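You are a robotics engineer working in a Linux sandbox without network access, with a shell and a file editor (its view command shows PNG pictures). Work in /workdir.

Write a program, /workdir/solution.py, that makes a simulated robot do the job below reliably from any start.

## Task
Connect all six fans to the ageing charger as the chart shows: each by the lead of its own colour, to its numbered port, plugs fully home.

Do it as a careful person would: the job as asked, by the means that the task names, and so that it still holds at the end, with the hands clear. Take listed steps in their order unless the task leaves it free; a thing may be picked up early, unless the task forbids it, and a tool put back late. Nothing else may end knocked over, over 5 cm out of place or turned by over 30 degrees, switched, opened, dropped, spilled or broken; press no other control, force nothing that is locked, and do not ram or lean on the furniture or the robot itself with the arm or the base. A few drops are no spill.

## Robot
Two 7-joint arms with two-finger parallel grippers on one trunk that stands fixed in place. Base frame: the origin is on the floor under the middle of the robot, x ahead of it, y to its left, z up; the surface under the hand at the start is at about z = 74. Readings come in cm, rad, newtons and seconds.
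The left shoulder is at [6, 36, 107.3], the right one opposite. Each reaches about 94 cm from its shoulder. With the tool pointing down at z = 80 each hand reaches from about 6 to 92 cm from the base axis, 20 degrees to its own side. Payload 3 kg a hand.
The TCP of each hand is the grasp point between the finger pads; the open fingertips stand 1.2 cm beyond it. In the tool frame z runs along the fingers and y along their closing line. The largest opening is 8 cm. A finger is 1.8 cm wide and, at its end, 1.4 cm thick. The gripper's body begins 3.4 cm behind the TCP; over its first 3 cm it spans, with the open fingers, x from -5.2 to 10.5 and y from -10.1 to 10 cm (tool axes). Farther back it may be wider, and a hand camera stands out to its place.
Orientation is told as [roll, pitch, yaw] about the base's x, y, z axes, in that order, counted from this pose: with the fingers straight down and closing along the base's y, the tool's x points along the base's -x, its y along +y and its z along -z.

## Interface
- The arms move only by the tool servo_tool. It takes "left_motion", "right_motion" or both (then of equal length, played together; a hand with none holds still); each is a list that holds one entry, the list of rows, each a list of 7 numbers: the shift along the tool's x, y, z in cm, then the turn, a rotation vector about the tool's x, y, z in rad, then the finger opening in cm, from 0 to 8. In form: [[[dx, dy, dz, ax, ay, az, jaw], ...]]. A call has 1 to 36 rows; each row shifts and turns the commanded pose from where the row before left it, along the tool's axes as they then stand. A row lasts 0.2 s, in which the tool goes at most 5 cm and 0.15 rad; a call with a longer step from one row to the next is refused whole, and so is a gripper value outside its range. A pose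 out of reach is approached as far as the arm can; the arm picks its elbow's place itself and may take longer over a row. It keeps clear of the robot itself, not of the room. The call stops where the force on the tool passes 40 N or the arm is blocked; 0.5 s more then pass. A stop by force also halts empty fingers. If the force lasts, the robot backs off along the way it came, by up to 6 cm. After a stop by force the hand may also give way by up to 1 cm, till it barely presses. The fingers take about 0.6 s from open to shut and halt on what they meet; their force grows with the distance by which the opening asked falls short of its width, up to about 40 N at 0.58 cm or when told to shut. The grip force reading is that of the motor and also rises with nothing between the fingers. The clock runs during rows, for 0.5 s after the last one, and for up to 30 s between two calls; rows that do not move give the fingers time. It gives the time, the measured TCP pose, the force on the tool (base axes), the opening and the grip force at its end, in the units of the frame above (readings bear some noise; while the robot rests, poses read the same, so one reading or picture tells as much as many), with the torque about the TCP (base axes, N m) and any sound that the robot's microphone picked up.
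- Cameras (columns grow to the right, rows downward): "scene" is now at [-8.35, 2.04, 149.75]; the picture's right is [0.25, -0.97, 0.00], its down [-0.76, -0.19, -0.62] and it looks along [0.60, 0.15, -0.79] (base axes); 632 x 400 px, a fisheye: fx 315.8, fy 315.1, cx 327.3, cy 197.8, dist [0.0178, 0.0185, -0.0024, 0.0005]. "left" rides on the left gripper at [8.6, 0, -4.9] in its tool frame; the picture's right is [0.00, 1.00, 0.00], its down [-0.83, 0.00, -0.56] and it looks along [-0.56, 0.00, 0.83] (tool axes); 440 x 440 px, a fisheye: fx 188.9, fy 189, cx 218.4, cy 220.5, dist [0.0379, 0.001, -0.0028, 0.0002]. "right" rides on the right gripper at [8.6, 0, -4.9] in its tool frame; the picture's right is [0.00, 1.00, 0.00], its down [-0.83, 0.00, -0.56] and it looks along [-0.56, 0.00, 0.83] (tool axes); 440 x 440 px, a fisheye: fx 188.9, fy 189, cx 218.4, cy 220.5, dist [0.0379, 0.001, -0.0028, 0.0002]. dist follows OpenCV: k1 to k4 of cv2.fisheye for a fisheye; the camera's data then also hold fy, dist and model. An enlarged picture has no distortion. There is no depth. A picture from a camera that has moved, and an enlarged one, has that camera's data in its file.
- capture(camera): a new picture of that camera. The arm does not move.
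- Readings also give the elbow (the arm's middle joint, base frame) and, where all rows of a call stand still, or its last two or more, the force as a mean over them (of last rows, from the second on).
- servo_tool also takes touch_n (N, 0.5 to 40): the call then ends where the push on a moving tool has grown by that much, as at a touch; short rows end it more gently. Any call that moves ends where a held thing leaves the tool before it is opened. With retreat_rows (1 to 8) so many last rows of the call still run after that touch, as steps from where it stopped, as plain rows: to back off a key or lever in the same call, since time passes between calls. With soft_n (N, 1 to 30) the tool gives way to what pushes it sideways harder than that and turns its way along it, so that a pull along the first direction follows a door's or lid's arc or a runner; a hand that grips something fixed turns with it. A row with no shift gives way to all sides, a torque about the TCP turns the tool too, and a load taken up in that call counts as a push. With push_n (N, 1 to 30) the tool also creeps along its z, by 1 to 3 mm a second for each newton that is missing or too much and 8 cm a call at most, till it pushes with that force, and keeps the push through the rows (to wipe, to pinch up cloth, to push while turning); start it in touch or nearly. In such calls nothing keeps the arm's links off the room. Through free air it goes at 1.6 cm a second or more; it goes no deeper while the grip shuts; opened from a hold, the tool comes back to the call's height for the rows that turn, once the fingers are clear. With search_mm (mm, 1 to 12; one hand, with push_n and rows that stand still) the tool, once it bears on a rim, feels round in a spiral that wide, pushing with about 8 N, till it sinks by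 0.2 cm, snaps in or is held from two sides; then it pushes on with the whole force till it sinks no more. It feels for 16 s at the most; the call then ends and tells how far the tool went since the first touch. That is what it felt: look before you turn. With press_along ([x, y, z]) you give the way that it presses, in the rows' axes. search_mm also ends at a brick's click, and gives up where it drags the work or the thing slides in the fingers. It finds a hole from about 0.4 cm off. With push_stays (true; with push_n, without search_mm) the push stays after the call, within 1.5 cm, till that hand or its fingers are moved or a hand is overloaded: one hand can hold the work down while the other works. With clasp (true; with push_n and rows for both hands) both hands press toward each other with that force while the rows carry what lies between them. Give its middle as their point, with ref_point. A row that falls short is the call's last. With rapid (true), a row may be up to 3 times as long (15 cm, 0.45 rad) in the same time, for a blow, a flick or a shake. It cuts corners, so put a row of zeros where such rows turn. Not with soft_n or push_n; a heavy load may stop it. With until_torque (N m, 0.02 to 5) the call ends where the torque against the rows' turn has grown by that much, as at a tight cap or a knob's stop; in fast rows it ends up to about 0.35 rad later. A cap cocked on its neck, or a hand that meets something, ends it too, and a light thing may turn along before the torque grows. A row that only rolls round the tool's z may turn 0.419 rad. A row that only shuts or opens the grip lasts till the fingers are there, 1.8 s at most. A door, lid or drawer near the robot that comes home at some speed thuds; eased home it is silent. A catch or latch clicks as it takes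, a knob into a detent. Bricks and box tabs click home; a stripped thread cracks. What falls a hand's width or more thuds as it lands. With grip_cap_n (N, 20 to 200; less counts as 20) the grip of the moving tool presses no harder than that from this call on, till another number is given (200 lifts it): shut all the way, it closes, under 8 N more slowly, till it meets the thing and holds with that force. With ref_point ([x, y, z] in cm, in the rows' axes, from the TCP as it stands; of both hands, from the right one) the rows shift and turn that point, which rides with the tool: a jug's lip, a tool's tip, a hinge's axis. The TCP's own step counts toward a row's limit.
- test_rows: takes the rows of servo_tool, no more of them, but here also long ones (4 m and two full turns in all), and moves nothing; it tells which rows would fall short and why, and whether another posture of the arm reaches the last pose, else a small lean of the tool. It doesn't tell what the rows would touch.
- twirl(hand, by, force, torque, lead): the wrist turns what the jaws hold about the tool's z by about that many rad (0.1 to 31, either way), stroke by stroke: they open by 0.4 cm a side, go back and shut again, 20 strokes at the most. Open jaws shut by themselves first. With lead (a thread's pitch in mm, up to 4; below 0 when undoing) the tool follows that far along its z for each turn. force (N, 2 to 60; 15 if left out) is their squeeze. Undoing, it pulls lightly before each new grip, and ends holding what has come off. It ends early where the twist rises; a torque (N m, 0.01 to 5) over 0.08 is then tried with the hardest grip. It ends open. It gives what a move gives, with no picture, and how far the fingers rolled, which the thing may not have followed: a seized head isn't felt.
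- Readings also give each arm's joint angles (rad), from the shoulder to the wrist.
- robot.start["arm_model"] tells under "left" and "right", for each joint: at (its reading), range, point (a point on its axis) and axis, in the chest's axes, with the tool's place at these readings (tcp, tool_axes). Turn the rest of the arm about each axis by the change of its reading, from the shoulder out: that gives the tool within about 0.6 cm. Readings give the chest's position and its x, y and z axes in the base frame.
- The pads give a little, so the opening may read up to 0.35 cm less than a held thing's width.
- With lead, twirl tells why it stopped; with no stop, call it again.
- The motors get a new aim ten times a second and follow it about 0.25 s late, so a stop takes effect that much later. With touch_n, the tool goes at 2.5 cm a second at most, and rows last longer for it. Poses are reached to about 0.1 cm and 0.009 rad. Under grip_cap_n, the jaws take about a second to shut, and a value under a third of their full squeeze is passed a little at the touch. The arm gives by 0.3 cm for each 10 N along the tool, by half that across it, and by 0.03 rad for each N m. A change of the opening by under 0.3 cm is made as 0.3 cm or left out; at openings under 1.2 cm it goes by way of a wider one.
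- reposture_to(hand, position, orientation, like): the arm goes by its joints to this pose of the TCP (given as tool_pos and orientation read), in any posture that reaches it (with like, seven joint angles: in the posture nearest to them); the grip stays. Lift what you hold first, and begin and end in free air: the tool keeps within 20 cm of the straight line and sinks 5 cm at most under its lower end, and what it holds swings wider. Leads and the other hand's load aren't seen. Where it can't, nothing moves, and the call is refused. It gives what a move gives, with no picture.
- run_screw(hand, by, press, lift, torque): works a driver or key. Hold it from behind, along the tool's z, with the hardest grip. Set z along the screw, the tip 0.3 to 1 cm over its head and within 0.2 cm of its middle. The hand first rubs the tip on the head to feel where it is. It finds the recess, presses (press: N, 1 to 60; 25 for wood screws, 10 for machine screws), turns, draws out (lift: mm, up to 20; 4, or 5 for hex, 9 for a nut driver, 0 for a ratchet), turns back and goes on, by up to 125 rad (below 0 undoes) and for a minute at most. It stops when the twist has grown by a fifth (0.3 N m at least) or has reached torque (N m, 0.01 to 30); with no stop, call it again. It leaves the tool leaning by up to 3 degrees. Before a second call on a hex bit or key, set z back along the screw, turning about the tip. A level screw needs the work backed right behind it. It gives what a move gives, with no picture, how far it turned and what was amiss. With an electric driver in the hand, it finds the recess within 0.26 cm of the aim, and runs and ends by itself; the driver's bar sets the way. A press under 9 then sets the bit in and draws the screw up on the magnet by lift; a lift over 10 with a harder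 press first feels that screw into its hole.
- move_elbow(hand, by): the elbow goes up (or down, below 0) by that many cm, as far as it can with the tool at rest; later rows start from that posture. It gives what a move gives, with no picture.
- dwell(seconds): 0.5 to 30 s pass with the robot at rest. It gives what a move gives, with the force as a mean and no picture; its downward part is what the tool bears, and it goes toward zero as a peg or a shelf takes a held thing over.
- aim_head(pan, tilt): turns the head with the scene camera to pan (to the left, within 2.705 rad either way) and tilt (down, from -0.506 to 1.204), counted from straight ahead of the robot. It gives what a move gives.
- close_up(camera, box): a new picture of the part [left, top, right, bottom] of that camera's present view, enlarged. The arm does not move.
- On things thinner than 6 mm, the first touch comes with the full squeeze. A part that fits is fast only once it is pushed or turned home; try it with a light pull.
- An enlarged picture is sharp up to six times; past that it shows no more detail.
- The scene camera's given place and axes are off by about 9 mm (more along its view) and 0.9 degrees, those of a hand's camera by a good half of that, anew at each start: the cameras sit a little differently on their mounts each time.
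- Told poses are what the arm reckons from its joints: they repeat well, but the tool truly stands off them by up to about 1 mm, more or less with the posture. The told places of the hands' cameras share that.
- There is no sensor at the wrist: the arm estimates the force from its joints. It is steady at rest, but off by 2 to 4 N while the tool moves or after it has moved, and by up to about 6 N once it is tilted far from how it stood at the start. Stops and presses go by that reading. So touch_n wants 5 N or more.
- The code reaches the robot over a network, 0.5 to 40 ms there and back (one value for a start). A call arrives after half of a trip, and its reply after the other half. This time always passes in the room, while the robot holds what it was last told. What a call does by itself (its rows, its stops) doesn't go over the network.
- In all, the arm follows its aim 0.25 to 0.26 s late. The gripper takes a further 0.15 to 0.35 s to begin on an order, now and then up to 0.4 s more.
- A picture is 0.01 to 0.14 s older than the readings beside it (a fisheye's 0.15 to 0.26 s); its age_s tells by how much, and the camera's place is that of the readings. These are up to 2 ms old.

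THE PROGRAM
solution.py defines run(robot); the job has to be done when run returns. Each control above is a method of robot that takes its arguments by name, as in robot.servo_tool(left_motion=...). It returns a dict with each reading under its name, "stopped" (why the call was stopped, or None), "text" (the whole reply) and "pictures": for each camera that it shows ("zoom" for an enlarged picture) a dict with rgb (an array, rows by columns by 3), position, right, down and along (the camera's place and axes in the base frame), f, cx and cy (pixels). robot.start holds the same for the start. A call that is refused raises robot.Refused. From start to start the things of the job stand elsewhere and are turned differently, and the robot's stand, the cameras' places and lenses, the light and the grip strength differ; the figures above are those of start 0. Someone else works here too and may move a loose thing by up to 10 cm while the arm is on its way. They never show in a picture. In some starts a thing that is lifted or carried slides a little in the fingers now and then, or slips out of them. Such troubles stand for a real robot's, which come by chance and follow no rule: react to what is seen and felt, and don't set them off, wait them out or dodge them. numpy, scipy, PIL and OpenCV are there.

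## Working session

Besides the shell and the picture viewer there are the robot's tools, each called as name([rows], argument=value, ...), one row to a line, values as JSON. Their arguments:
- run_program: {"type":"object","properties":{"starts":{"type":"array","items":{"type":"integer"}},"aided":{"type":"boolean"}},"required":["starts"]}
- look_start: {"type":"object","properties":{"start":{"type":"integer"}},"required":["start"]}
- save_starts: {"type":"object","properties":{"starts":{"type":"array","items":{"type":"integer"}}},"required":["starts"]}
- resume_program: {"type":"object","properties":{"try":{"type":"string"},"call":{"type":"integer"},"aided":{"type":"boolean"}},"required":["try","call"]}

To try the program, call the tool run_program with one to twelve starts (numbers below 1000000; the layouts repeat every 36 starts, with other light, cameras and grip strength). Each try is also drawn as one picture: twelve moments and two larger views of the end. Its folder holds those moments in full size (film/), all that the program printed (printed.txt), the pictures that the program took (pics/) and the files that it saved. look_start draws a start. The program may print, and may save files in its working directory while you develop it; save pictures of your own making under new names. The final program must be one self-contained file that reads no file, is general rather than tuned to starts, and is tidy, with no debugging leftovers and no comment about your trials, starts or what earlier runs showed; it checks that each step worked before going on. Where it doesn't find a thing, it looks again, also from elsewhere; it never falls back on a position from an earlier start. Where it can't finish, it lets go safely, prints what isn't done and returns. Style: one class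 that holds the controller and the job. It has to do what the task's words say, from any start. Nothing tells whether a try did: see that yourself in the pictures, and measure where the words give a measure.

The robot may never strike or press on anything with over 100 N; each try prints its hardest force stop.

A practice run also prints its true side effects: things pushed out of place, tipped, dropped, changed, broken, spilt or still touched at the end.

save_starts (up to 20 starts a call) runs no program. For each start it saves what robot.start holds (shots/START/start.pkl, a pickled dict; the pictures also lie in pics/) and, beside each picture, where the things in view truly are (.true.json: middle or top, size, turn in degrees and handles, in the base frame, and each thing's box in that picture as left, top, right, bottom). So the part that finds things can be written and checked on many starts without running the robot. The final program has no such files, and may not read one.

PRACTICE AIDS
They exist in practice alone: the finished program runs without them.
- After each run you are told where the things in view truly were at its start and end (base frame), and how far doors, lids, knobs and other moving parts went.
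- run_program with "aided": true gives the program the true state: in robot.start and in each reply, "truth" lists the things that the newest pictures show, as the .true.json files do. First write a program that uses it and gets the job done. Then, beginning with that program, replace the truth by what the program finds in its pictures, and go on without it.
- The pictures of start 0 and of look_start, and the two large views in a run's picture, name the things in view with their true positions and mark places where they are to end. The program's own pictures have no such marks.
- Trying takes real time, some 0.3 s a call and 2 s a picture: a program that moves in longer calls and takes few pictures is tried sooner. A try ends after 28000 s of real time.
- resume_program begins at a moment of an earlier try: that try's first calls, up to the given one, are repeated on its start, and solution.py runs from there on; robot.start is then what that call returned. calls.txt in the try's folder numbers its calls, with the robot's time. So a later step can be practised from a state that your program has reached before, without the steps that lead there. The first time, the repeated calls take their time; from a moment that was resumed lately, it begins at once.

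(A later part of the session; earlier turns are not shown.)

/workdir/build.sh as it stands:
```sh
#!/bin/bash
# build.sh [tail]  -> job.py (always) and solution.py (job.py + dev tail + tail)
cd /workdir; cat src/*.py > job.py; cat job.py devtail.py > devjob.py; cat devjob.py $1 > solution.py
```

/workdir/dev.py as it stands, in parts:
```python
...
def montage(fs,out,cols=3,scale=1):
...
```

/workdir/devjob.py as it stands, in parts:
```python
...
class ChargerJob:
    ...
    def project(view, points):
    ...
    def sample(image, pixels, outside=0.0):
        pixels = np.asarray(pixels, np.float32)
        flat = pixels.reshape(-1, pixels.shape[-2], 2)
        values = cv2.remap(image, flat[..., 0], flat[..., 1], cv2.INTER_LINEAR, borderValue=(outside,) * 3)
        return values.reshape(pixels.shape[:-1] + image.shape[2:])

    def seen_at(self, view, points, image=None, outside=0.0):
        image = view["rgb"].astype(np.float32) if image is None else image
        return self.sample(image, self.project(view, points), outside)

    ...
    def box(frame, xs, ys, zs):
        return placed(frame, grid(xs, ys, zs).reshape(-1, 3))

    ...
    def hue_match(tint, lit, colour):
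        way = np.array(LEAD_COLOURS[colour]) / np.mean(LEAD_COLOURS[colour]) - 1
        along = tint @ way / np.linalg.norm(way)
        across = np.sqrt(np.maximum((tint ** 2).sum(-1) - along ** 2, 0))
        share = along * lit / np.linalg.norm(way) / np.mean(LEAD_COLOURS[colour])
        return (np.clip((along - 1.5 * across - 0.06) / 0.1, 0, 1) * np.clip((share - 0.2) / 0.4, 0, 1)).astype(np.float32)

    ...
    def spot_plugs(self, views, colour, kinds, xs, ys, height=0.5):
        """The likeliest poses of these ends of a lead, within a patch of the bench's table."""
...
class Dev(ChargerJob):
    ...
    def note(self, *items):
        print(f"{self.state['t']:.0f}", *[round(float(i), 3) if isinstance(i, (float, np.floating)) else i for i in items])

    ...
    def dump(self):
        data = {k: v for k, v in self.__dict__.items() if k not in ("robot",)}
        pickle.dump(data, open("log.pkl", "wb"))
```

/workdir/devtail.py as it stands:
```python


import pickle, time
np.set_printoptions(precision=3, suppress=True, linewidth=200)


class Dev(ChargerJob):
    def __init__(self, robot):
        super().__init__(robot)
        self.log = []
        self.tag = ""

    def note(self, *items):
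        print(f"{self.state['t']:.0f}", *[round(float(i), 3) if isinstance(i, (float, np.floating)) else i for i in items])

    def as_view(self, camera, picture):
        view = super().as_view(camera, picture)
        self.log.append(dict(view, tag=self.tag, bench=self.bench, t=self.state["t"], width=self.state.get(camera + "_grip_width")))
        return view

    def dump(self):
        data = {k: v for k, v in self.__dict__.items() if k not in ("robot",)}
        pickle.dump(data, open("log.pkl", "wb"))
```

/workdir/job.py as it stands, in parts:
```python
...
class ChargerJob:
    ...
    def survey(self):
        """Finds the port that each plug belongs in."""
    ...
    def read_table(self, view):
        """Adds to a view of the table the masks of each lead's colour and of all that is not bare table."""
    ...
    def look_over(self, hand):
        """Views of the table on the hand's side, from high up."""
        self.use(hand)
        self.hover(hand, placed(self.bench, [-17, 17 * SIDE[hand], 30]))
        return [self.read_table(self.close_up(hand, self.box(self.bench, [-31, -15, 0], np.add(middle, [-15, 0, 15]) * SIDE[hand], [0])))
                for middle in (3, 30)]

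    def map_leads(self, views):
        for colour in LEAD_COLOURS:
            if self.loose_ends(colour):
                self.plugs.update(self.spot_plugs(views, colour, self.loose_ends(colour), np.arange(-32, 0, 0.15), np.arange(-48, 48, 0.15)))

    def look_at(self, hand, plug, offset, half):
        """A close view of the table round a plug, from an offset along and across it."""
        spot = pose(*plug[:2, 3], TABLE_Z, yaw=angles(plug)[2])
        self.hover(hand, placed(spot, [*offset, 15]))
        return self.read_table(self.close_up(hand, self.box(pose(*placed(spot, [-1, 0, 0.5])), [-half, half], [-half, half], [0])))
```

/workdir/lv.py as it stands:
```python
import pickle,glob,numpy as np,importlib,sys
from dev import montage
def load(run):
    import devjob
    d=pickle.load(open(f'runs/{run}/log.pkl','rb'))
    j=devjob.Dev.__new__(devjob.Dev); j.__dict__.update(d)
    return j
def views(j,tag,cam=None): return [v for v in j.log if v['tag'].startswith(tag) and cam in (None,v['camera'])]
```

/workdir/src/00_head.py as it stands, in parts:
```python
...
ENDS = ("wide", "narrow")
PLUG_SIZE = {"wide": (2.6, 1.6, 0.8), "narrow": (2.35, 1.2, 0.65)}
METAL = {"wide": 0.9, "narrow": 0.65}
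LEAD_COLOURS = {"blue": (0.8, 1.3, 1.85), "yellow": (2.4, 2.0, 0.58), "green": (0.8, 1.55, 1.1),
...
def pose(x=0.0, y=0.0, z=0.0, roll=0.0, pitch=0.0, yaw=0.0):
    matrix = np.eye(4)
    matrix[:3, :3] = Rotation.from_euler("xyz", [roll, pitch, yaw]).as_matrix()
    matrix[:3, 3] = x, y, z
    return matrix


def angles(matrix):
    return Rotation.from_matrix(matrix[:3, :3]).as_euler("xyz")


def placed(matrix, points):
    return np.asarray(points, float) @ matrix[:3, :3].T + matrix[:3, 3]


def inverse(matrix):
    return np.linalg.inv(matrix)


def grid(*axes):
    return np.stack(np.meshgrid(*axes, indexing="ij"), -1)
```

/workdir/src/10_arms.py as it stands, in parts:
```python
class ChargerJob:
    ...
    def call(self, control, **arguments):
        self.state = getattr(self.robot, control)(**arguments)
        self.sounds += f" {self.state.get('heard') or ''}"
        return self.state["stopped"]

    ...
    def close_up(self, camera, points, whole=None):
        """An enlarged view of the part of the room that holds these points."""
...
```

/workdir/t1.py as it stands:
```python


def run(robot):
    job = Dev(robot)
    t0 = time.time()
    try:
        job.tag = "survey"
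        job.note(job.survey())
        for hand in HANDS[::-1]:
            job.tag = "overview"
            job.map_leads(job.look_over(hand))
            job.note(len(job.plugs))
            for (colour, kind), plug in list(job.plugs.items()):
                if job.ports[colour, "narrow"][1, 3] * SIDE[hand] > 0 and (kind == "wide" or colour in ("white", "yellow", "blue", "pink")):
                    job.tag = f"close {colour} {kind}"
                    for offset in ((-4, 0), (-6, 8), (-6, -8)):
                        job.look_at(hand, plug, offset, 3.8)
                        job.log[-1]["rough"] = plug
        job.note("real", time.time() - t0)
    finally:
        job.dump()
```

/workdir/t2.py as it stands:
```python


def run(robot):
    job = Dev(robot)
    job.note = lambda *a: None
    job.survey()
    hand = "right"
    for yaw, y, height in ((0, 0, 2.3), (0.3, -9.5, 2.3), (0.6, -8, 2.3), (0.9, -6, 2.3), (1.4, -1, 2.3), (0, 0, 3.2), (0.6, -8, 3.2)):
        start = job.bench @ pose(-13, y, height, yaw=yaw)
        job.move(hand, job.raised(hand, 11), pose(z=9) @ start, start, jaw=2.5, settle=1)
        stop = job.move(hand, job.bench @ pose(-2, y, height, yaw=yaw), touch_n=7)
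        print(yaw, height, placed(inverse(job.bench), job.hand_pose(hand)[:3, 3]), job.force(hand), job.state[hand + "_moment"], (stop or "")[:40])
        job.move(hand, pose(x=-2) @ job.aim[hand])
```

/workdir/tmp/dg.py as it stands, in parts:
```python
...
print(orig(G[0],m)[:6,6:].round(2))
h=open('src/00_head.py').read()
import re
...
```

run_program(starts=[4])

```text
start 4: the program ran to its end; ended at 81 s after 47 calls; force stops 1, the hardest at 40 N; side effects: none; picture: runs/015_start4/film.png
truly, at the start (base frame, cm): blue charge lead middle [39.4, 25.2, 74.3]; blue wide plug middle [53.1, 25.4, 74.4], turned -82.0 degrees; blue narrow plug middle [52.9, 29.4, 74.4], turned -81.0 degrees; yellow charge lead middle [38.6, 22.2, 74.2]; yellow wide plug middle [51.0, 15.6, 74.4], turned -108.0 degrees; yellow narrow plug middle [52.1, 19.5, 74.4], turned -108.0 degrees; green charge lead middle [40.8, 4.0, 74.2]; green wide plug middle [54.3, 7.2, 74.4], turned -69.0 degrees; green narrow plug middle [52.9, 10.9, 74.4], turned -69.0 degrees; purple charge lead middle [43.8, -11.2, 74.2]; purple wide plug middle [56.2, -4.3, 74.4], turned -66.0 degrees; purple narrow plug middle [57.1, -8.3, 74.4], turned -68.0 degrees; white charge lead middle [43.2, -18.4, 74.2]; white wide plug middle [56.0, -13.2, 74.4], turned -76.0 degrees; white narrow plug middle [57.2, -17.1, 74.4], turned -79.0 degrees; pink charge lead middle [43.6, -34.7, 74.2]
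truly, at the end (base frame, cm): blue charge lead middle [39.4, 25.2, 74.3]; blue wide plug middle [53.1, 25.4, 74.4], turned -82.0 degrees; blue narrow plug middle [52.9, 29.4, 74.4], turned -81.0 degrees; yellow charge lead middle [38.6, 22.2, 74.2]; yellow wide plug middle [51.0, 15.6, 74.4], turned -108.0 degrees; yellow narrow plug middle [52.1, 19.5, 74.4], turned -108.0 degrees; green charge lead middle [40.8, 4.0, 74.2]; green wide plug middle [54.3, 7.2, 74.4], turned -69.0 degrees; green narrow plug middle [52.9, 10.9, 74.4], turned -69.0 degrees; purple charge lead middle [43.8, -11.2, 74.2]; purple wide plug middle [56.2, -4.3, 74.4], turned -66.0 degrees; purple narrow plug middle [57.1, -8.3, 74.4], turned -68.0 degrees; white charge lead middle [43.2, -18.4, 74.2]; white wide plug middle [56.0, -13.2, 74.4], turned -76.0 degrees; white narrow plug middle [57.2, -17.1, 74.4], turned -79.0 degrees; pink charge lead middle [43.6, -34.7, 74.2]
0 2.3 [-5.242 -0.032  2.279] [0.4 0.3 0.8] [-0.15, -0.07, -0.03] stopped in row 3 (right hand): the force
0.3 2.3 [-5.421 -9.443  2.199] [ 1.5 -0.1 -2. ] [-0.09, 0.1, 0.07] stopped in row 3 (right hand): the force
0.6 2.3 [-6.626 -8.037  2.369] [ 0.7 -0.1 -0.2] [-0.11, 0.04, 0.0] stopped in row 2 (right hand): the force
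0.9 2.3 [-7.303 -5.939  2.269] [-0.2 -1.3  1.1] [0.05, -0.14, -0.08] stopped in row 2 (right hand): the force
1.4 2.3 [-10.169  -1.018   2.359] [-2.6  0.   3.2] [-0.02, -0.48, -0.03] stopped in row 2 (right hand): the force
0 3.2 [-1.962 -0.062  3.119] [0.6 0.3 1.7] [-0.18, -0.05, 0.11] 
0.6 3.2 [-3.136 -7.996  3.119] [0.9 1.7 0. ] [-0.14, 0.03, 0.08] stopped in row 3 (right hand): the force
```

```bash
cd /workdir; sed -i 's/for yaw, y, height in .*/for yaw, y, height in ((0, 0, 1.5), (0.15, 4, 1.5), (0.3, 4, 1.5), (0.45, 4, 1.5), (0.6, 3, 1.5), (0.9, 2, 1.5), (-0.45, -4, 1.5)):/; s/pose(-13, y, height/pose(-12, y, height/; s/jaw=2.5, settle=1)/jaw=2.5, settle=1, touch_n=10)/' t2.py; ./build.sh t2.py; python3 - <<'E'
from lv import *
ims=[]
for s,k in ((15,'blue narrow'),(15,'blue wide'),(3,'white wide'),(8,'white narrow')):
    j=load(f'014_start{s}')
    vs=views(j,'close '+k); ims+=[v['rgb'] for v in vs]
    ims.append(np.dstack([vs[1]['masks'][k.split()[0]],vs[1]['clutter'],vs[1]['clutter']*0]).__mul__(255).astype(np.uint8))
montage(ims,'tmp/m.png',cols=4,scale=0.9)
E
```

```text
Traceback (most recent call last):
  File "<stdin>", line 6, in <module>
KeyError: 'masks'
```

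run_program(starts=[11])

```text
start 11: the program ran to its end; ended at 118 s after 47 calls; force stops 0; side effects: ageing purple lead is still touched; picture: runs/016_start11/film.png
truly, at the start (base frame, cm): blue charge lead middle [40.9, 30.3, 74.2]; blue wide plug middle [53.5, 24.4, 74.4], turned -107.0 degrees; blue narrow plug middle [54.6, 28.3, 74.4], turned -107.0 degrees; yellow charge lead middle [45.6, 21.6, 74.3]; yellow wide plug middle [58.6, 18.7, 74.4], turned -103.0 degrees; yellow narrow plug middle [59.5, 22.6, 74.4], turned -103.0 degrees; green charge lead middle [44.4, 13.1, 74.2]; green wide plug middle [57.2, 7.6, 74.4], turned -105.0 degrees; green narrow plug middle [58.2, 11.4, 74.4], turned -105.0 degrees; purple charge lead middle [48.5, -1.9, 74.2]; purple wide plug middle [62.4, -0.7, 74.4], turned -93.0 degrees; purple narrow plug middle [62.0, -4.6, 74.4], turned -95.0 degrees; white charge lead middle [46.1, -7.1, 74.3]; white wide plug middle [59.4, -11.7, 74.4], turned -116.0 degrees; white narrow plug middle [57.3, -15.2, 74.4], turned -118.0 degrees; pink charge lead middle [41.2, -28.1, 74.2]
truly, at the end (base frame, cm): blue charge lead middle [40.9, 30.3, 74.2]; blue wide plug middle [53.5, 24.4, 74.4], turned -107.0 degrees; blue narrow plug middle [54.6, 28.3, 74.4], turned -107.0 degrees; yellow charge lead middle [45.6, 21.6, 74.3]; yellow wide plug middle [58.6, 18.7, 74.4], turned -103.0 degrees; yellow narrow plug middle [59.5, 22.6, 74.4], turned -103.0 degrees; green charge lead middle [44.7, 13.1, 74.2]; green wide plug middle [57.9, 8.7, 74.4], turned -98.0 degrees; green narrow plug middle [58.2, 11.4, 74.4], turned -105.0 degrees; purple charge lead middle [46.1, -1.9, 74.2]; purple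 wide plug middle [59.3, -0.6, 74.5], turned -92.0 degrees; purple narrow plug middle [60.3, -4.4, 74.4], turned -94.0 degrees; white charge lead middle [46.0, -7.3, 74.3]; white wide plug middle [59.4, -11.7, 74.4], turned -116.0 degrees; white narrow plug middle [57.3, -15.2, 74.4], turned -118.0 degrees; pink charge lead middle [41.2, -28.1, 74.2]
0 1.5 [-11.614   0.09    1.53 ] [-1.  -1.2  2.8] [-0.18, -0.12, 0.19] stopped in row 1 (right hand): the force
0.15 1.5 [-11.711   4.031   2.04 ] [-1.7  0.3  0.2] [-0.15, -0.1, 0.13] stopped in row 1 (right hand): the force
0.3 1.5 [-11.331   4.03    2.06 ] [-0.7  0.5 -1.2] [-0.05, -0.12, -0.11] stopped in row 1 (right hand): the force
0.45 1.5 [-11.272   4.      2.09 ] [-2.1  0.2  0.2] [-0.13, -0.35, 0.03] stopped in row 1 (right hand): the force
0.6 1.5 [-7.012  3.067  1.38 ] [-0.9  1.   1.2] [-0.13, -0.14, -0.05] stopped in row 2 (right hand): the force
0.9 1.5 [-8.793  1.979  1.59 ] [-1.9 -0.3 -1.2] [-0.02, 0.01, -0.05] stopped in row 2 (right hand): the force
-0.45 1.5 [-11.587  -4.01    1.54 ] [-1.7 -0.6  1.6] [0.01, -0.11, -0.02] stopped in row 1 (right hand): the force
```

View /workdir/tmp/m.png

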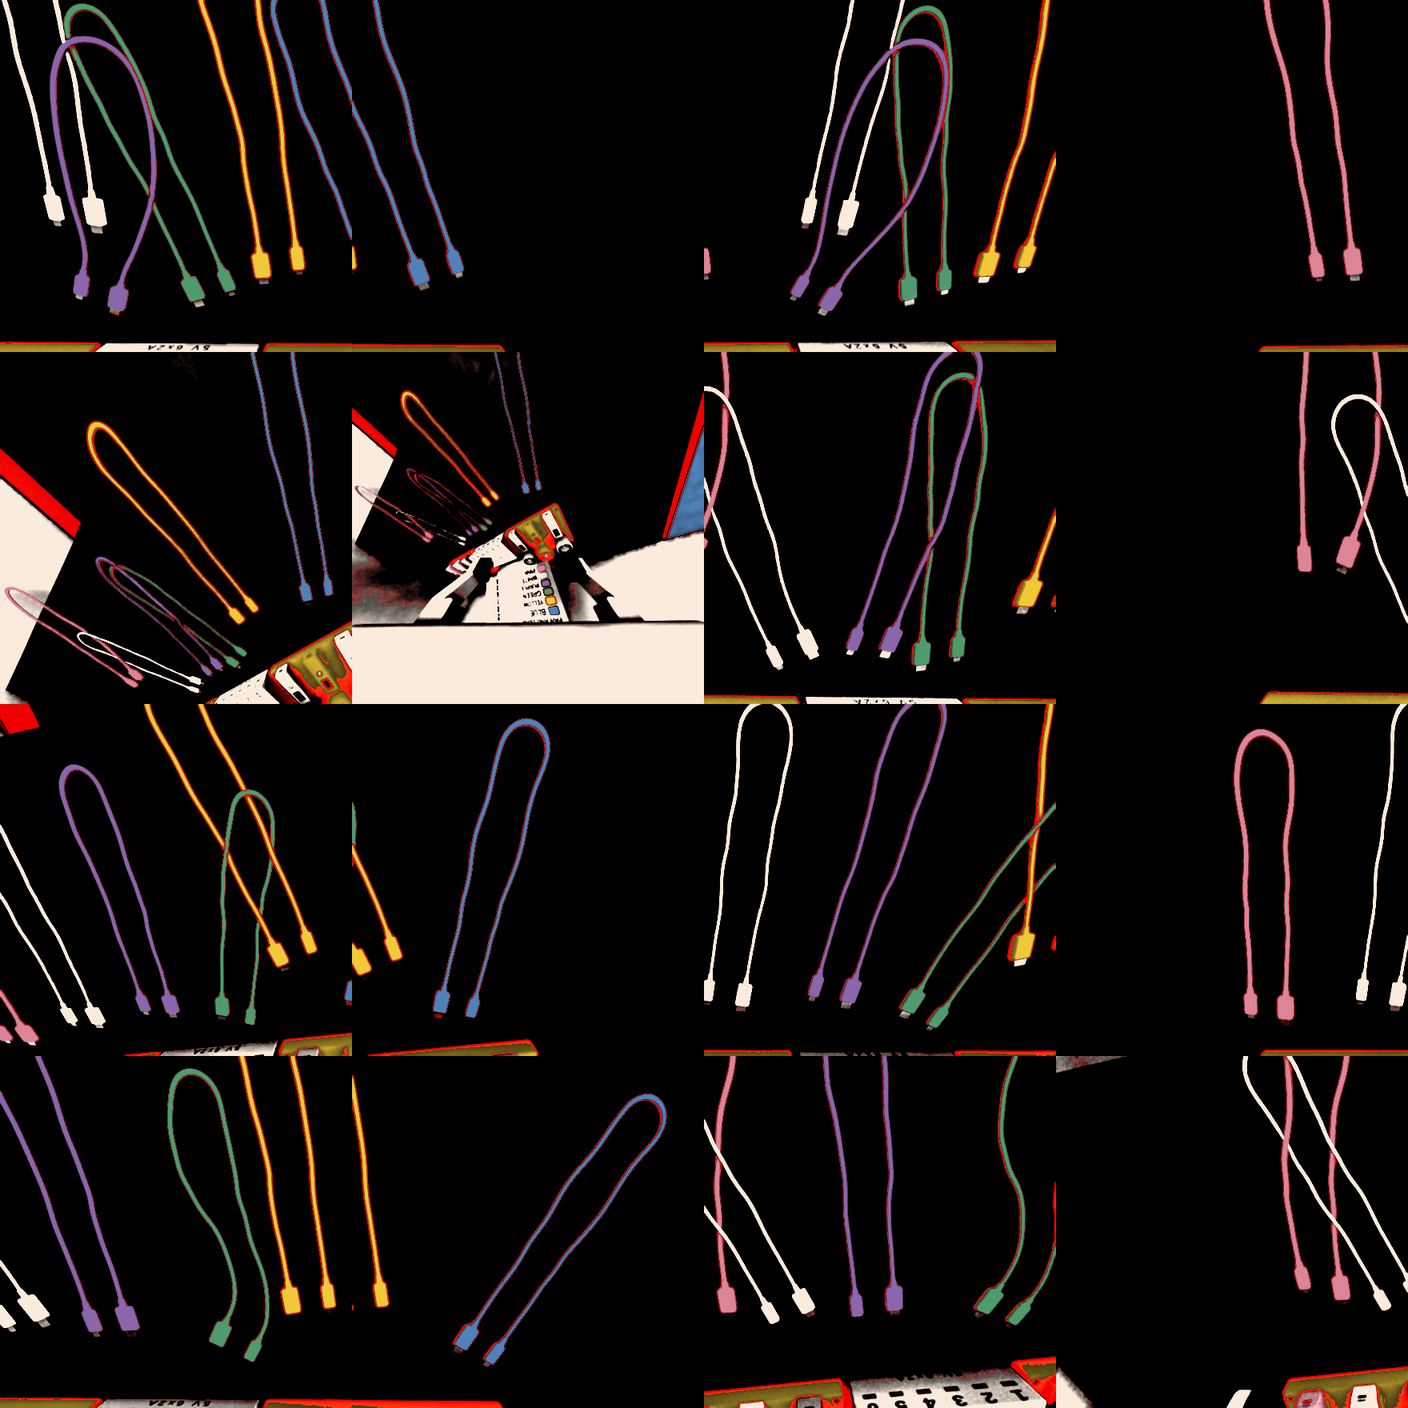

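```bash
cd /workdir; python3 - <<'E'
from lv import *
ims=[]
for s,k in ((15,'blue narrow'),(15,'blue wide'),(3,'white wide'),(8,'white narrow')):
    j=load(f'014_start{s}')
    vs=views(j,'close '+k); ims+=[v['rgb'] for v in vs]; j.bench=vs[1]['bench']; j.read_table(vs[1])
    ims.append(np.dstack([vs[1]['masks'][k.split()[0]],vs[1]['clutter'],vs[1]['clutter']*0]).__mul__(255).astype(np.uint8))
montage(ims,'tmp/m.png',cols=4,scale=0.9)
E
```

```text
(no output)
```

View /workdir/tmp/m.png

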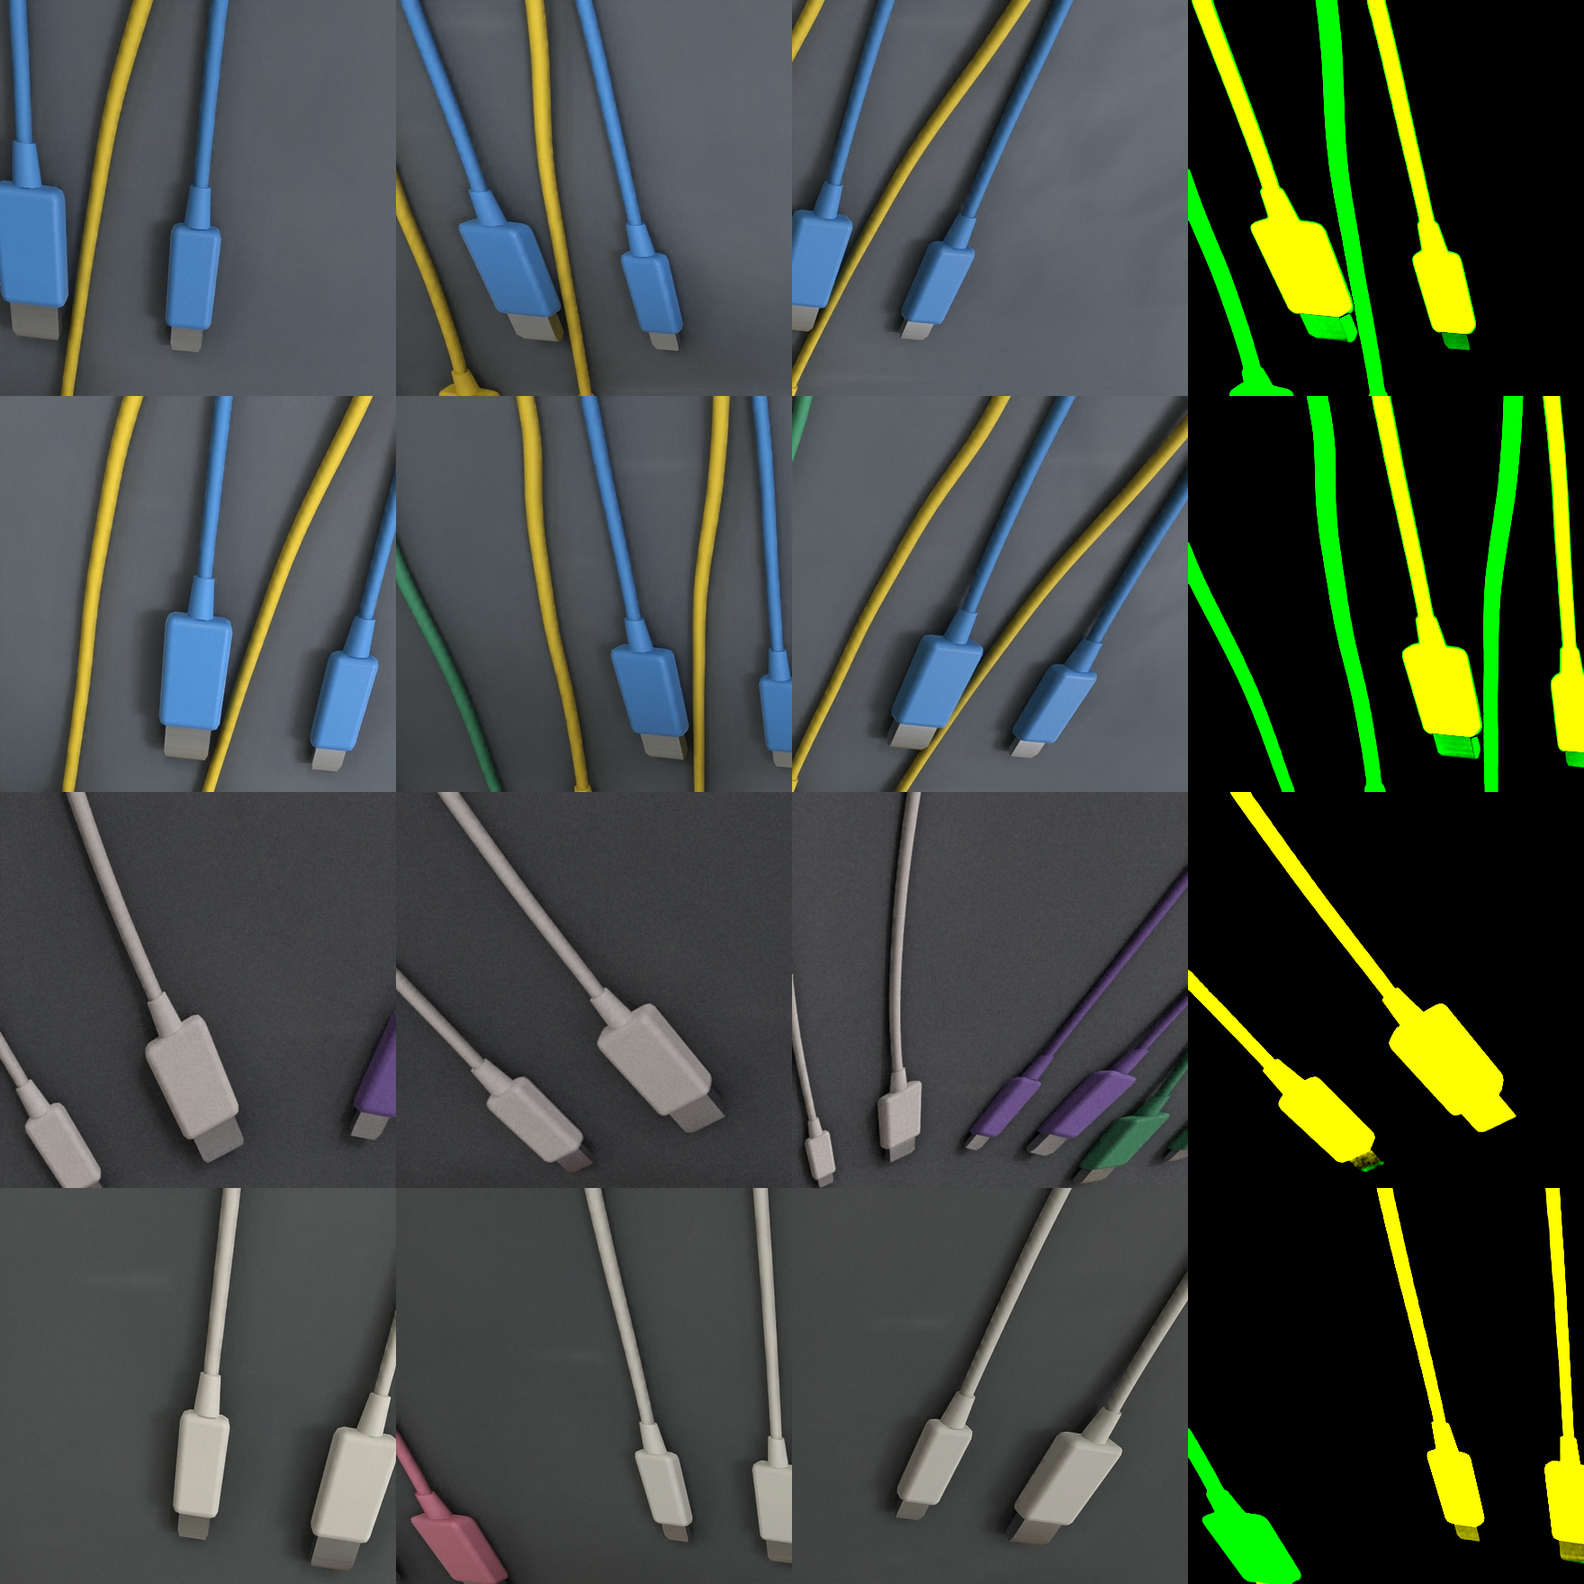

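```bash
cd /workdir; cat > src/40_fit.py <<'E'

    # ---------------------------------------------------------------- a plug's exact pose

    @staticmethod
    def shells(kind):
        """Points on the plug's rounded body, on its sleeve, and round the cable that leaves it."""
        half = np.array(PLUG_SIZE[kind]) / 2
        ways = grid(*[np.linspace(-1, 1, 6)] * 3).reshape(-1, 3)
        ways = ways[np.abs(ways).max(1) == 1]
        ways = np.sign(ways) * (np.abs(ways) - 0.2)
        corners = np.sign(ways + 1e-9) * (half - ROUNDING)
        body = np.concatenate([corner + ROUNDING * ways / np.linalg.norm(ways, axis=1, keepdims=True) for corner in np.unique(corners, axis=0)])
        ring = np.array([[0, np.cos(turn), np.sin(turn)] for turn in np.linspace(0, 2 * np.pi, 24, endpoint=False)])
        sleeve, cable = (np.concatenate([ring * radius - [half[0] + back, 0, 0] for back, radius in ends])
                         for ends in (((0, 0.3), (0.8, 0.24)), ((0.75, 0.27), (3, 0.7))))
        return body, sleeve, cable

    def outline(self, view, plug, kind):
        """Points of the plug, in its own axes, that lie on its outline in a view, and the outline's normals."""
        shells = self.shells(kind)
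        pixels = [self.project(view, placed(plug, shell)).astype(np.float32) for shell in shells]
        hulls = [cv2.convexHull(spots, returnPoints=False)[:, 0] for spots in pixels]
        points, normals = [], []
        for part, count in ((0, 80), (1, 24)):
            ring = np.append(hulls[part], hulls[part][0])
            edges = np.diff(pixels[part][ring], axis=0)
            run = np.append(0, np.cumsum(np.linalg.norm(edges, axis=1)))
            for at in np.linspace(0, run[-1], count, endpoint=False):
                point = [np.interp(at, run, axis) for axis in shells[part][ring].T]
                spot = tuple(float(np.interp(at, run, axis)) for axis in pixels[part][ring].T)
                if all(cv2.pointPolygonTest(pixels[other][hulls[other]], spot, True) < -3 for other in range(3) if other != part):
                    edge = edges[np.searchsorted(run, at, "right") - 1]
                    points.append(point)
                    normals.append(np.array([edge[1], -edge[0]]) / np.linalg.norm(edge))
        return np.array(points), np.array(normals)

    def likeness(self, view, plug, key):
        """How much each pixel looks like the plug that is near this pose; None if nothing there has its colour."""
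        colour, kind = key
        bright, tint = self.tints(view)
        pixels = self.project(view, self.box(plug, *(np.linspace(-0.45, 0.45, 7) * size for size in PLUG_SIZE[kind])))[None]
        brights, tints = self.sample(bright, pixels)[0], self.sample(tint, pixels)[0]
        if colour == "white":
            own = (np.linalg.norm(tints, axis=1) < 0.22) & (brights > 0.75 * np.percentile(brights, 85))
        else:
            own = self.hue_match(tints, 3.0, colour) > 0.5
        if own.mean() < 0.15:
            return None
        level, usual = np.median(brights[own]), np.median(tints[own], 0)
        if colour == "white":
            return np.exp(-((tint - usual) ** 2).sum(2) / 0.2 ** 2) * np.clip((bright / level - 0.42) / 0.45, 0, 1)
        strength = np.linalg.norm(usual)
        along = tint @ usual / strength
        across = np.maximum((tint ** 2).sum(2) - along ** 2, 0)
        return (np.exp(-across / (0.1 + 0.08 * strength) ** 2) * np.clip((along / strength - 0.3) / 0.5, 0, 1)
                * np.clip(bright / level / 0.3, 0, 1)).astype(np.float32)

    def edges(self, view, like, plug, kind, reach, hidden):
        """Pairs points of the plug's outline with the edges that the view shows within reach of them."""
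        points, normals = self.outline(view, plug, kind)
        shown = ~hidden(placed(plug, points)) if hidden else np.ones(len(points), bool)
        points, normals = points[shown], normals[shown]
        pixels = self.project(view, placed(plug, points))
        scale = view["f"] / placed(inverse(view["pose"]), plug[:3, 3])[2]
        steps = np.arange(-reach * scale - 3, reach * scale + 3, 0.25)
        lines = pixels[:, None] + normals[:, None] * steps[:, None]
        slope = np.linalg.norm(ndimage.gaussian_filter1d(self.sample(view["rgb"].astype(np.float32), lines), 4, axis=1, order=1), axis=2)
        inside = self.sample(like, lines)
        fall = np.clip(inside[:, :-24] - inside[:, 24:], 0, 1)
        score = slope[:, 12:-12] * np.minimum(fall, 0.5) * np.exp(-(steps[12:-12] / scale / reach) ** 2)
        rows, best = np.arange(len(points)), score.argmax(1)
        clear = fall[rows, best] > 0.15
        return points[clear], normals[clear] / scale, lines[rows, best + 12][clear], len(points)

    def fit_plug(self, views, likes, plug, kind, trust, hidden=None, reaches=(0.4, 0.3, 0.2, 0.12, 0.08)):
        """Fits the plug's outline to the views; returns its pose and the share of the outline that is borne out."""
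        values, share = np.zeros(6), 0.0
        for reach in reaches:
            found = [self.edges(view, like, plug @ pose(*values), kind, reach, hidden) for view, like in zip(views, likes)]

            def gaps(values):
                moved = plug @ pose(*values)
                return np.concatenate([((self.project(view, placed(moved, points)) - pixels) * normals).sum(1)
                                       for view, (points, normals, pixels, _) in zip(views, found)])

            values = least_squares(lambda values: np.append(gaps(values) / (reach / 4), values / trust), values,
                                   loss="cauchy", x_scale="jac", ftol=1e-4).x
            share = (np.abs(gaps(values)) < 0.04).sum() / max(1, sum(count for *_, count in found))
        return plug @ pose(*values), share

    def fit_lying(self, views, rough, key):
        """The pose of a loose plug from several views, starting from where the first one shows it."""
        core = grid(*(np.linspace(-0.42, 0.42, 5) * size for size in PLUG_SIZE[key[1]])).reshape(1, -1, 3)
        ray = views[0]["pose"][:3, 3] - rough[:3, 3]
        guesses = [pose(*ray / ray[2] * rise) @ rough @ pose(pitch=pitch)
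                   for rise in np.arange(-0.15, 3.5, 0.25) for pitch in (0, 0.3, -0.3, 0.6)]
        guess = max(guesses, key=lambda guess: sum(self.seen_at(view, placed(guess, core), view["masks"][key[0]]).mean() for view in views))
        likes = [self.likeness(view, guess, key) for view in views]
        if any(like is None for like in likes):
            return rough, 0.0
        return self.fit_plug(views, likes, guess, key[1], np.array([1, 1, 1, 0.2, 0.3, 0.3]))
E
python3 - <<'E'
f=open('src/40_fit.py').read()
i=f.index('        ways = grid(*[np.linspace(-1, 1, 6)]'); k=f.index('        ring = np.array([[0, np.cos')
f=f[:i]+'''        ways = grid(*[np.linspace(0, 1, 4)] * 3).reshape(-1, 3)
        ways = ways[ways.max(1) == 1]
        corner = half - ROUNDING + ROUNDING * ways / np.linalg.norm(ways, axis=1, keepdims=True)
        body = np.concatenate([corner * signs for signs in itertools.product((1, -1), repeat=3)])
'''+f[k:]
open('src/40_fit.py','w').write(f)
h=open('src/00_head.py').read()
h=h.replace('METAL = {','ROUNDING = 0.15\nMETAL = {')
open('src/00_head.py','w').write(h)
E
./build.sh t1.py
cat >> lv.py <<'E'
import json,cv2
def truth(s):
    th={}
    for f in glob.glob(f'shots/{s}/pics/*.true.json'):
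        for t in json.load(open(f))['things']: th[t['name']]=t
    return th
def draw(j,v,plug,kind,like=None):
    im=v['rgb'].copy() if like is None else np.dstack([(np.clip(like,0,1)*255).astype(np.uint8)]*3).copy()
    from devjob import placed
    pts,n=j.outline(v,plug,kind)
    for p in j.project(v,placed(plug,pts)): cv2.circle(im,(int(round(p[0]*16)),int(round(p[1]*16))),12,(255,0,0),-1,cv2.LINE_AA,4)
    return im
E
cat > tmp/f3.py <<'E'
from lv import *
from devjob import *
import time
ims=[]
for s in (3,8,15):
  j=load(f'014_start{s}'); th=truth(s)
  for tag in dict.fromkeys(v['tag'] for v in j.log if v['tag'].startswith('close')):
    key=tuple(tag.split()[1:]); vs=views(j,tag); j.bench=vs[0]['bench']
    t=time.time()
    for v in vs: j.read_table(v)
    c=placed(inverse(j.bench),vs[0]['rough'][:3,3])
    r=j.spot_plugs(vs[:1],key[0],list(ENDS),c[0]+np.arange(-6,6,.1),c[1]+np.arange(-6,6,.1)).get(key)
    if r is None: print('none',key); continue
    p,q=j.fit_lying(vs,r,key)
    T=th.get(f'{key[0]} {key[1]} plug')
    e=''
    if T: 
        tp=pose(*T['centre'],yaw=np.radians(T['yaw']+90))@pose(x={'wide':-.05,'narrow':.075}[key[1]]); d=inverse(tp)@p; e=(d[:2,3].round(2),np.degrees(angles(d)[2]).round(1))
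    print(s,vs[0]['camera'],key,'q %.2f'%q,'z %.2f'%(p[2,3]-74),np.degrees(angles(p)[:2]).round(1),*e,'%.1fs'%(time.time()-t))
    if s==15 and key[0] in('white','blue'): ims+=[draw(j,v,p,key[1]) for v in vs]
montage(ims,'tmp/m.png',cols=3)
E
PYTHONPATH=$PYTHONPATH:. python3 tmp/f3.py
```

```text
3 right ('purple', 'wide') q 0.82 z 0.26 [3.5 0.1] [0.11 0.03] -0.1 0.4s
3 right ('white', 'wide') q 0.64 z 0.38 [4.6 0.2] [0.04 0.05] 0.7 0.4s
3 right ('white', 'narrow') q 0.66 z 0.35 [3.7 0.2] [0.06 0.01] 0.2 0.4s
3 right ('pink', 'narrow') q 1.00 z 0.35 [-3.8  0.2] 0.4s
3 right ('pink', 'wide') q 0.90 z 0.55 [3.9 4.5] 0.4s
3 left ('blue', 'wide') q 0.74 z 0.31 [5.9 0.1] [-0.01  0.03] -0.2 0.4s
3 left ('blue', 'narrow') q 0.97 z 0.29 [-0.5  0.1] [ 0.02 -0.12] -0.4 0.4s
3 left ('yellow', 'narrow') q 0.82 z 0.41 [ 7.9 -0.1] [-0.04 -0.12] 0.6 0.4s
3 left ('yellow', 'wide') q 0.90 z 0.19 [ 2.5 -0. ] [ 0.1  -0.06] 0.6 0.4s
3 left ('green', 'wide') q 0.68 z 0.27 [-0.1  0.3] [ 0.1  -0.09] -0.4 0.4s
8 right ('purple', 'wide') q 0.97 z 0.47 [-0.9  0.5] [-0.09 -0.02] 0.3 0.4s
8 right ('white', 'wide') q 0.92 z 0.51 [3.8 0.9] [-0.17 -0.01] 0.0 0.4s
8 right ('white', 'narrow') q 0.99 z 0.27 [ 1.3 -0.2] [-0.12  0.01] 0.3 0.4s
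8 right ('pink', 'narrow') q 0.96 z 0.53 [4.9 0. ] 0.4s
8 right ('pink', 'wide') q 0.69 z 0.40 [4.8 0.3] 0.4s
8 left ('blue', 'narrow') q 0.70 z 0.45 [ 9.1 -0.4] [-0.04  0.02] -0.0 0.4s
8 left ('blue', 'wide') q 0.86 z 0.17 [ 5.5 -0.5] [ 0.14 -0.04] 0.3 0.4s
8 left ('yellow', 'wide') q 0.84 z 0.43 [-1.8  3.3] [ 0.07 -0.04] -0.1 0.4s
8 left ('yellow', 'narrow') q 0.83 z 0.33 [5.5 0.9] [ 0.03 -0.02] 0.7 0.4s
8 left ('green', 'wide') q 0.91 z 0.55 [ 5.8 -0. ] [-0.01 -0.04] 1.0 0.4s
15 right ('purple', 'wide') q 0.83 z 0.39 [-5.   0.3] [ 0.01 -0.07] -0.2 0.4s
15 right ('white', 'narrow') q 0.67 z 0.57 [6.4 0. ] [-0.08  0.05] 0.5 0.4s
15 right ('white', 'wide') q 0.90 z 0.61 [-1.9  0.4] [-0.03  0.09] 0.6 0.4s
15 right ('pink', 'narrow') q 0.97 z 0.56 [-5.7  0.2] 0.4s
15 right ('pink', 'wide') q 0.64 z 0.25 [-8.5 -0. ] 0.4s
15 left ('blue', 'wide') q 0.99 z 0.46 [2.2 0.6] [0.03 0.07] 0.1 0.4s
15 left ('blue', 'narrow') q 0.73 z 0.39 [ 6.9 -0.2] [0.04 0.15] -0.1 0.4s
15 left ('yellow', 'wide') q 0.91 z 0.41 [7.3 0.1] [-0.01  0.15] 0.5 0.4s
15 left ('yellow', 'narrow') q 0.97 z 0.33 [3.4 0.1] [0.03 0.1 ] 0.5 0.4s
15 left ('green', 'wide') q 1.00 z 0.26 [0.9 0.2] [0.03 0.03] -0.2 0.5s
```

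```bash
cd /workdir; cat > t2.py <<'E'


def run(robot):
    job = Dev(robot)
    note, job.note = job.note, lambda *a: None
    job.survey()
    hand = "right"
    job.map_leads(job.look_over(hand))
    for key in (("purple", "wide"), ("white", "narrow"), ("pink", "wide")):
        plug = job.plugs[key]
        sets = [[], [], []]
        for offset in ((-4, 0), (-6, 8), (-6, -8)):
            sets[0].append(job.look_at(hand, plug, offset, 3.8))
            box = job.box(pose(*plug[:3, 3]), [-4, 4], [-4, 4], [0])
            job.call("dwell", seconds=0.5)
            sets[1].append(job.read_table(job.close_up(hand, box)))
            job.call("dwell", seconds=2)
            sets[2].append(job.read_table(job.close_up(hand, box)))
        for views in sets:
            p, q = job.fit_lying(views, plug, key)
            each = [job.fit_plug([v], [job.likeness(v, p, key)], pose(*p[:2, 3], 74 + PLUG_SIZE[key[1]][2] / 2, yaw=angles(p)[2]), key[1], np.array([1, 1, .001, .001, .001, .2]))[0][:2, 3] for v in views]
            note(key, q, p[:3, 3], angles(p), *each, views[1]["told"][:3, 3])
    job.dump()
E
./build.sh t2.py
```

```text
(no output)
```

run_program(starts=[15])

```text
start 15: the program crashed; ended at 87 s after 83 calls; force stops 0; side effects: none; picture: runs/017_start15/film.png
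truly, at the start (base frame, cm): blue charge lead middle [49.4, 20.1, 74.2]; blue wide plug middle [62.7, 16.5, 74.4], turned -96.0 degrees; blue narrow plug middle [63.3, 20.4, 74.4], turned -95.0 degrees; yellow charge lead middle [55.4, 18.1, 74.3]; yellow wide plug middle [68.2, 12.2, 74.4], turned -105.0 degrees; yellow narrow plug middle [69.0, 16.2, 74.4], turned -105.0 degrees; green charge lead middle [57.3, 9.2, 74.2]; green wide plug middle [70.4, 4.4, 74.4], turned -102.0 degrees; green narrow plug middle [71.2, 8.3, 74.4], turned -102.0 degrees; purple charge lead middle [52.9, -1.9, 74.2]; purple wide plug middle [66.9, -1.4, 74.4], turned -96.0 degrees; purple narrow plug middle [66.4, -5.4, 74.4], turned -96.0 degrees; white charge lead middle [55.2, -23.2, 74.2]; white wide plug middle [68.6, -19.4, 74.4], turned -83.0 degrees; white narrow plug middle [69.1, -23.4, 74.4], turned -83.0 degrees; pink charge lead middle [57.8, -32.2, 74.2]
truly, at the end (base frame, cm): blue charge lead middle [49.4, 20.1, 74.2]; blue wide plug middle [62.7, 16.5, 74.4], turned -96.0 degrees; blue narrow plug middle [63.3, 20.4, 74.4], turned -95.0 degrees; yellow charge lead middle [55.4, 18.1, 74.3]; yellow wide plug middle [68.2, 12.2, 74.4], turned -105.0 degrees; yellow narrow plug middle [69.0, 16.2, 74.4], turned -105.0 degrees; green charge lead middle [57.3, 9.2, 74.2]; green wide plug middle [70.4, 4.4, 74.4], turned -102.0 degrees; green narrow plug middle [71.2, 8.3, 74.4], turned -102.0 degrees; purple charge lead middle [52.9, -1.9, 74.2]; purple wide plug middle [66.9, -1.4, 74.4], turned -96.0 degrees; purple narrow plug middle [66.4, -5.4, 74.4], turned -96.0 degrees; white charge lead middle [55.2, -23.2, 74.2]; white wide plug middle [68.6, -19.4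, 74.4], turned -83.0 degrees; white narrow plug middle [69.1, -23.4, 74.4], turned -83.0 degrees; pink charge lead middle [57.8, -32.2, 74.2]
54 ('purple', 'wide') 0.664 [66.911 -1.467 74.359] [-0.046  0.01  -0.114] [66.779 -1.355] [66.898 -1.453] [66.902 -1.498] [61.11  7.29 89.  ]
54 ('purple', 'wide') 0.996 [66.825 -1.379 74.458] [ 0.072  0.011 -0.109] [66.836 -1.395] [66.855 -1.413] [66.841 -1.338] [61.1   7.28 88.99]
54 ('purple', 'wide') 0.996 [66.83  -1.379 74.45 ] [ 0.068  0.01  -0.109] [66.844 -1.398] [66.858 -1.406] [66.84 -1.34] [61.1   7.29 88.99]
71 ('white', 'narrow') 0.686 [ 69.198 -23.371  74.435] [0.054 0.011 0.127] [ 69.283 -23.38 ] [ 69.237 -23.423] [ 69.197 -23.22 ] [ 62.46 -15.73  89.01]
71 ('white', 'narrow') 0.897 [ 69.194 -23.344  74.382] [ 0.01 -0.    0.13] [ 69.21  -23.345] [ 69.228 -23.372] [ 69.199 -23.31 ] [ 62.46 -15.74  89.01]
71 ('white', 'narrow') 0.897 [ 69.198 -23.344  74.381] [0.011 0.002 0.13 ] [ 69.219 -23.345] [ 69.228 -23.373] [ 69.2   -23.311] [ 62.46 -15.74  89.01]
87 ('pink', 'wide') 0.93 [ 71.649 -31.629  74.502] [ 0.084  0.008 -0.103] [ 71.675 -31.662] [ 71.745 -31.688] [ 71.664 -31.556] [ 65.84 -23.12  89.03]
87 ('pink', 'wide') 1.0 [ 71.668 -31.634  74.401] [ 0.027  0.012 -0.104] [ 71.667 -31.643] [ 71.667 -31.634] [ 71.667 -31.63 ] [ 65.85 -23.13  89.04]
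87 ('pink', 'wide') 1.0 [ 71.673 -31.638  74.395] [ 0.022  0.012 -0.104] [ 71.669 -31.642] [ 71.669 -31.636] [ 71.669 -31.637] [ 65.85 -23.13  89.04]
Traceback (most recent call last):
  File "solution.py", line 658, in run
    job.dump()
    ~~~~~~~~^^
  File "solution.py", line 635, in dump
    pickle.dump(data, open("log.pkl", "wb"))
    ~~~~~~~~~~~^^^^^^^^^^^^^^^^^^^^^^^^^^^^^
AttributeError: Can't get local object 'run.<locals>.<lambda>'
```

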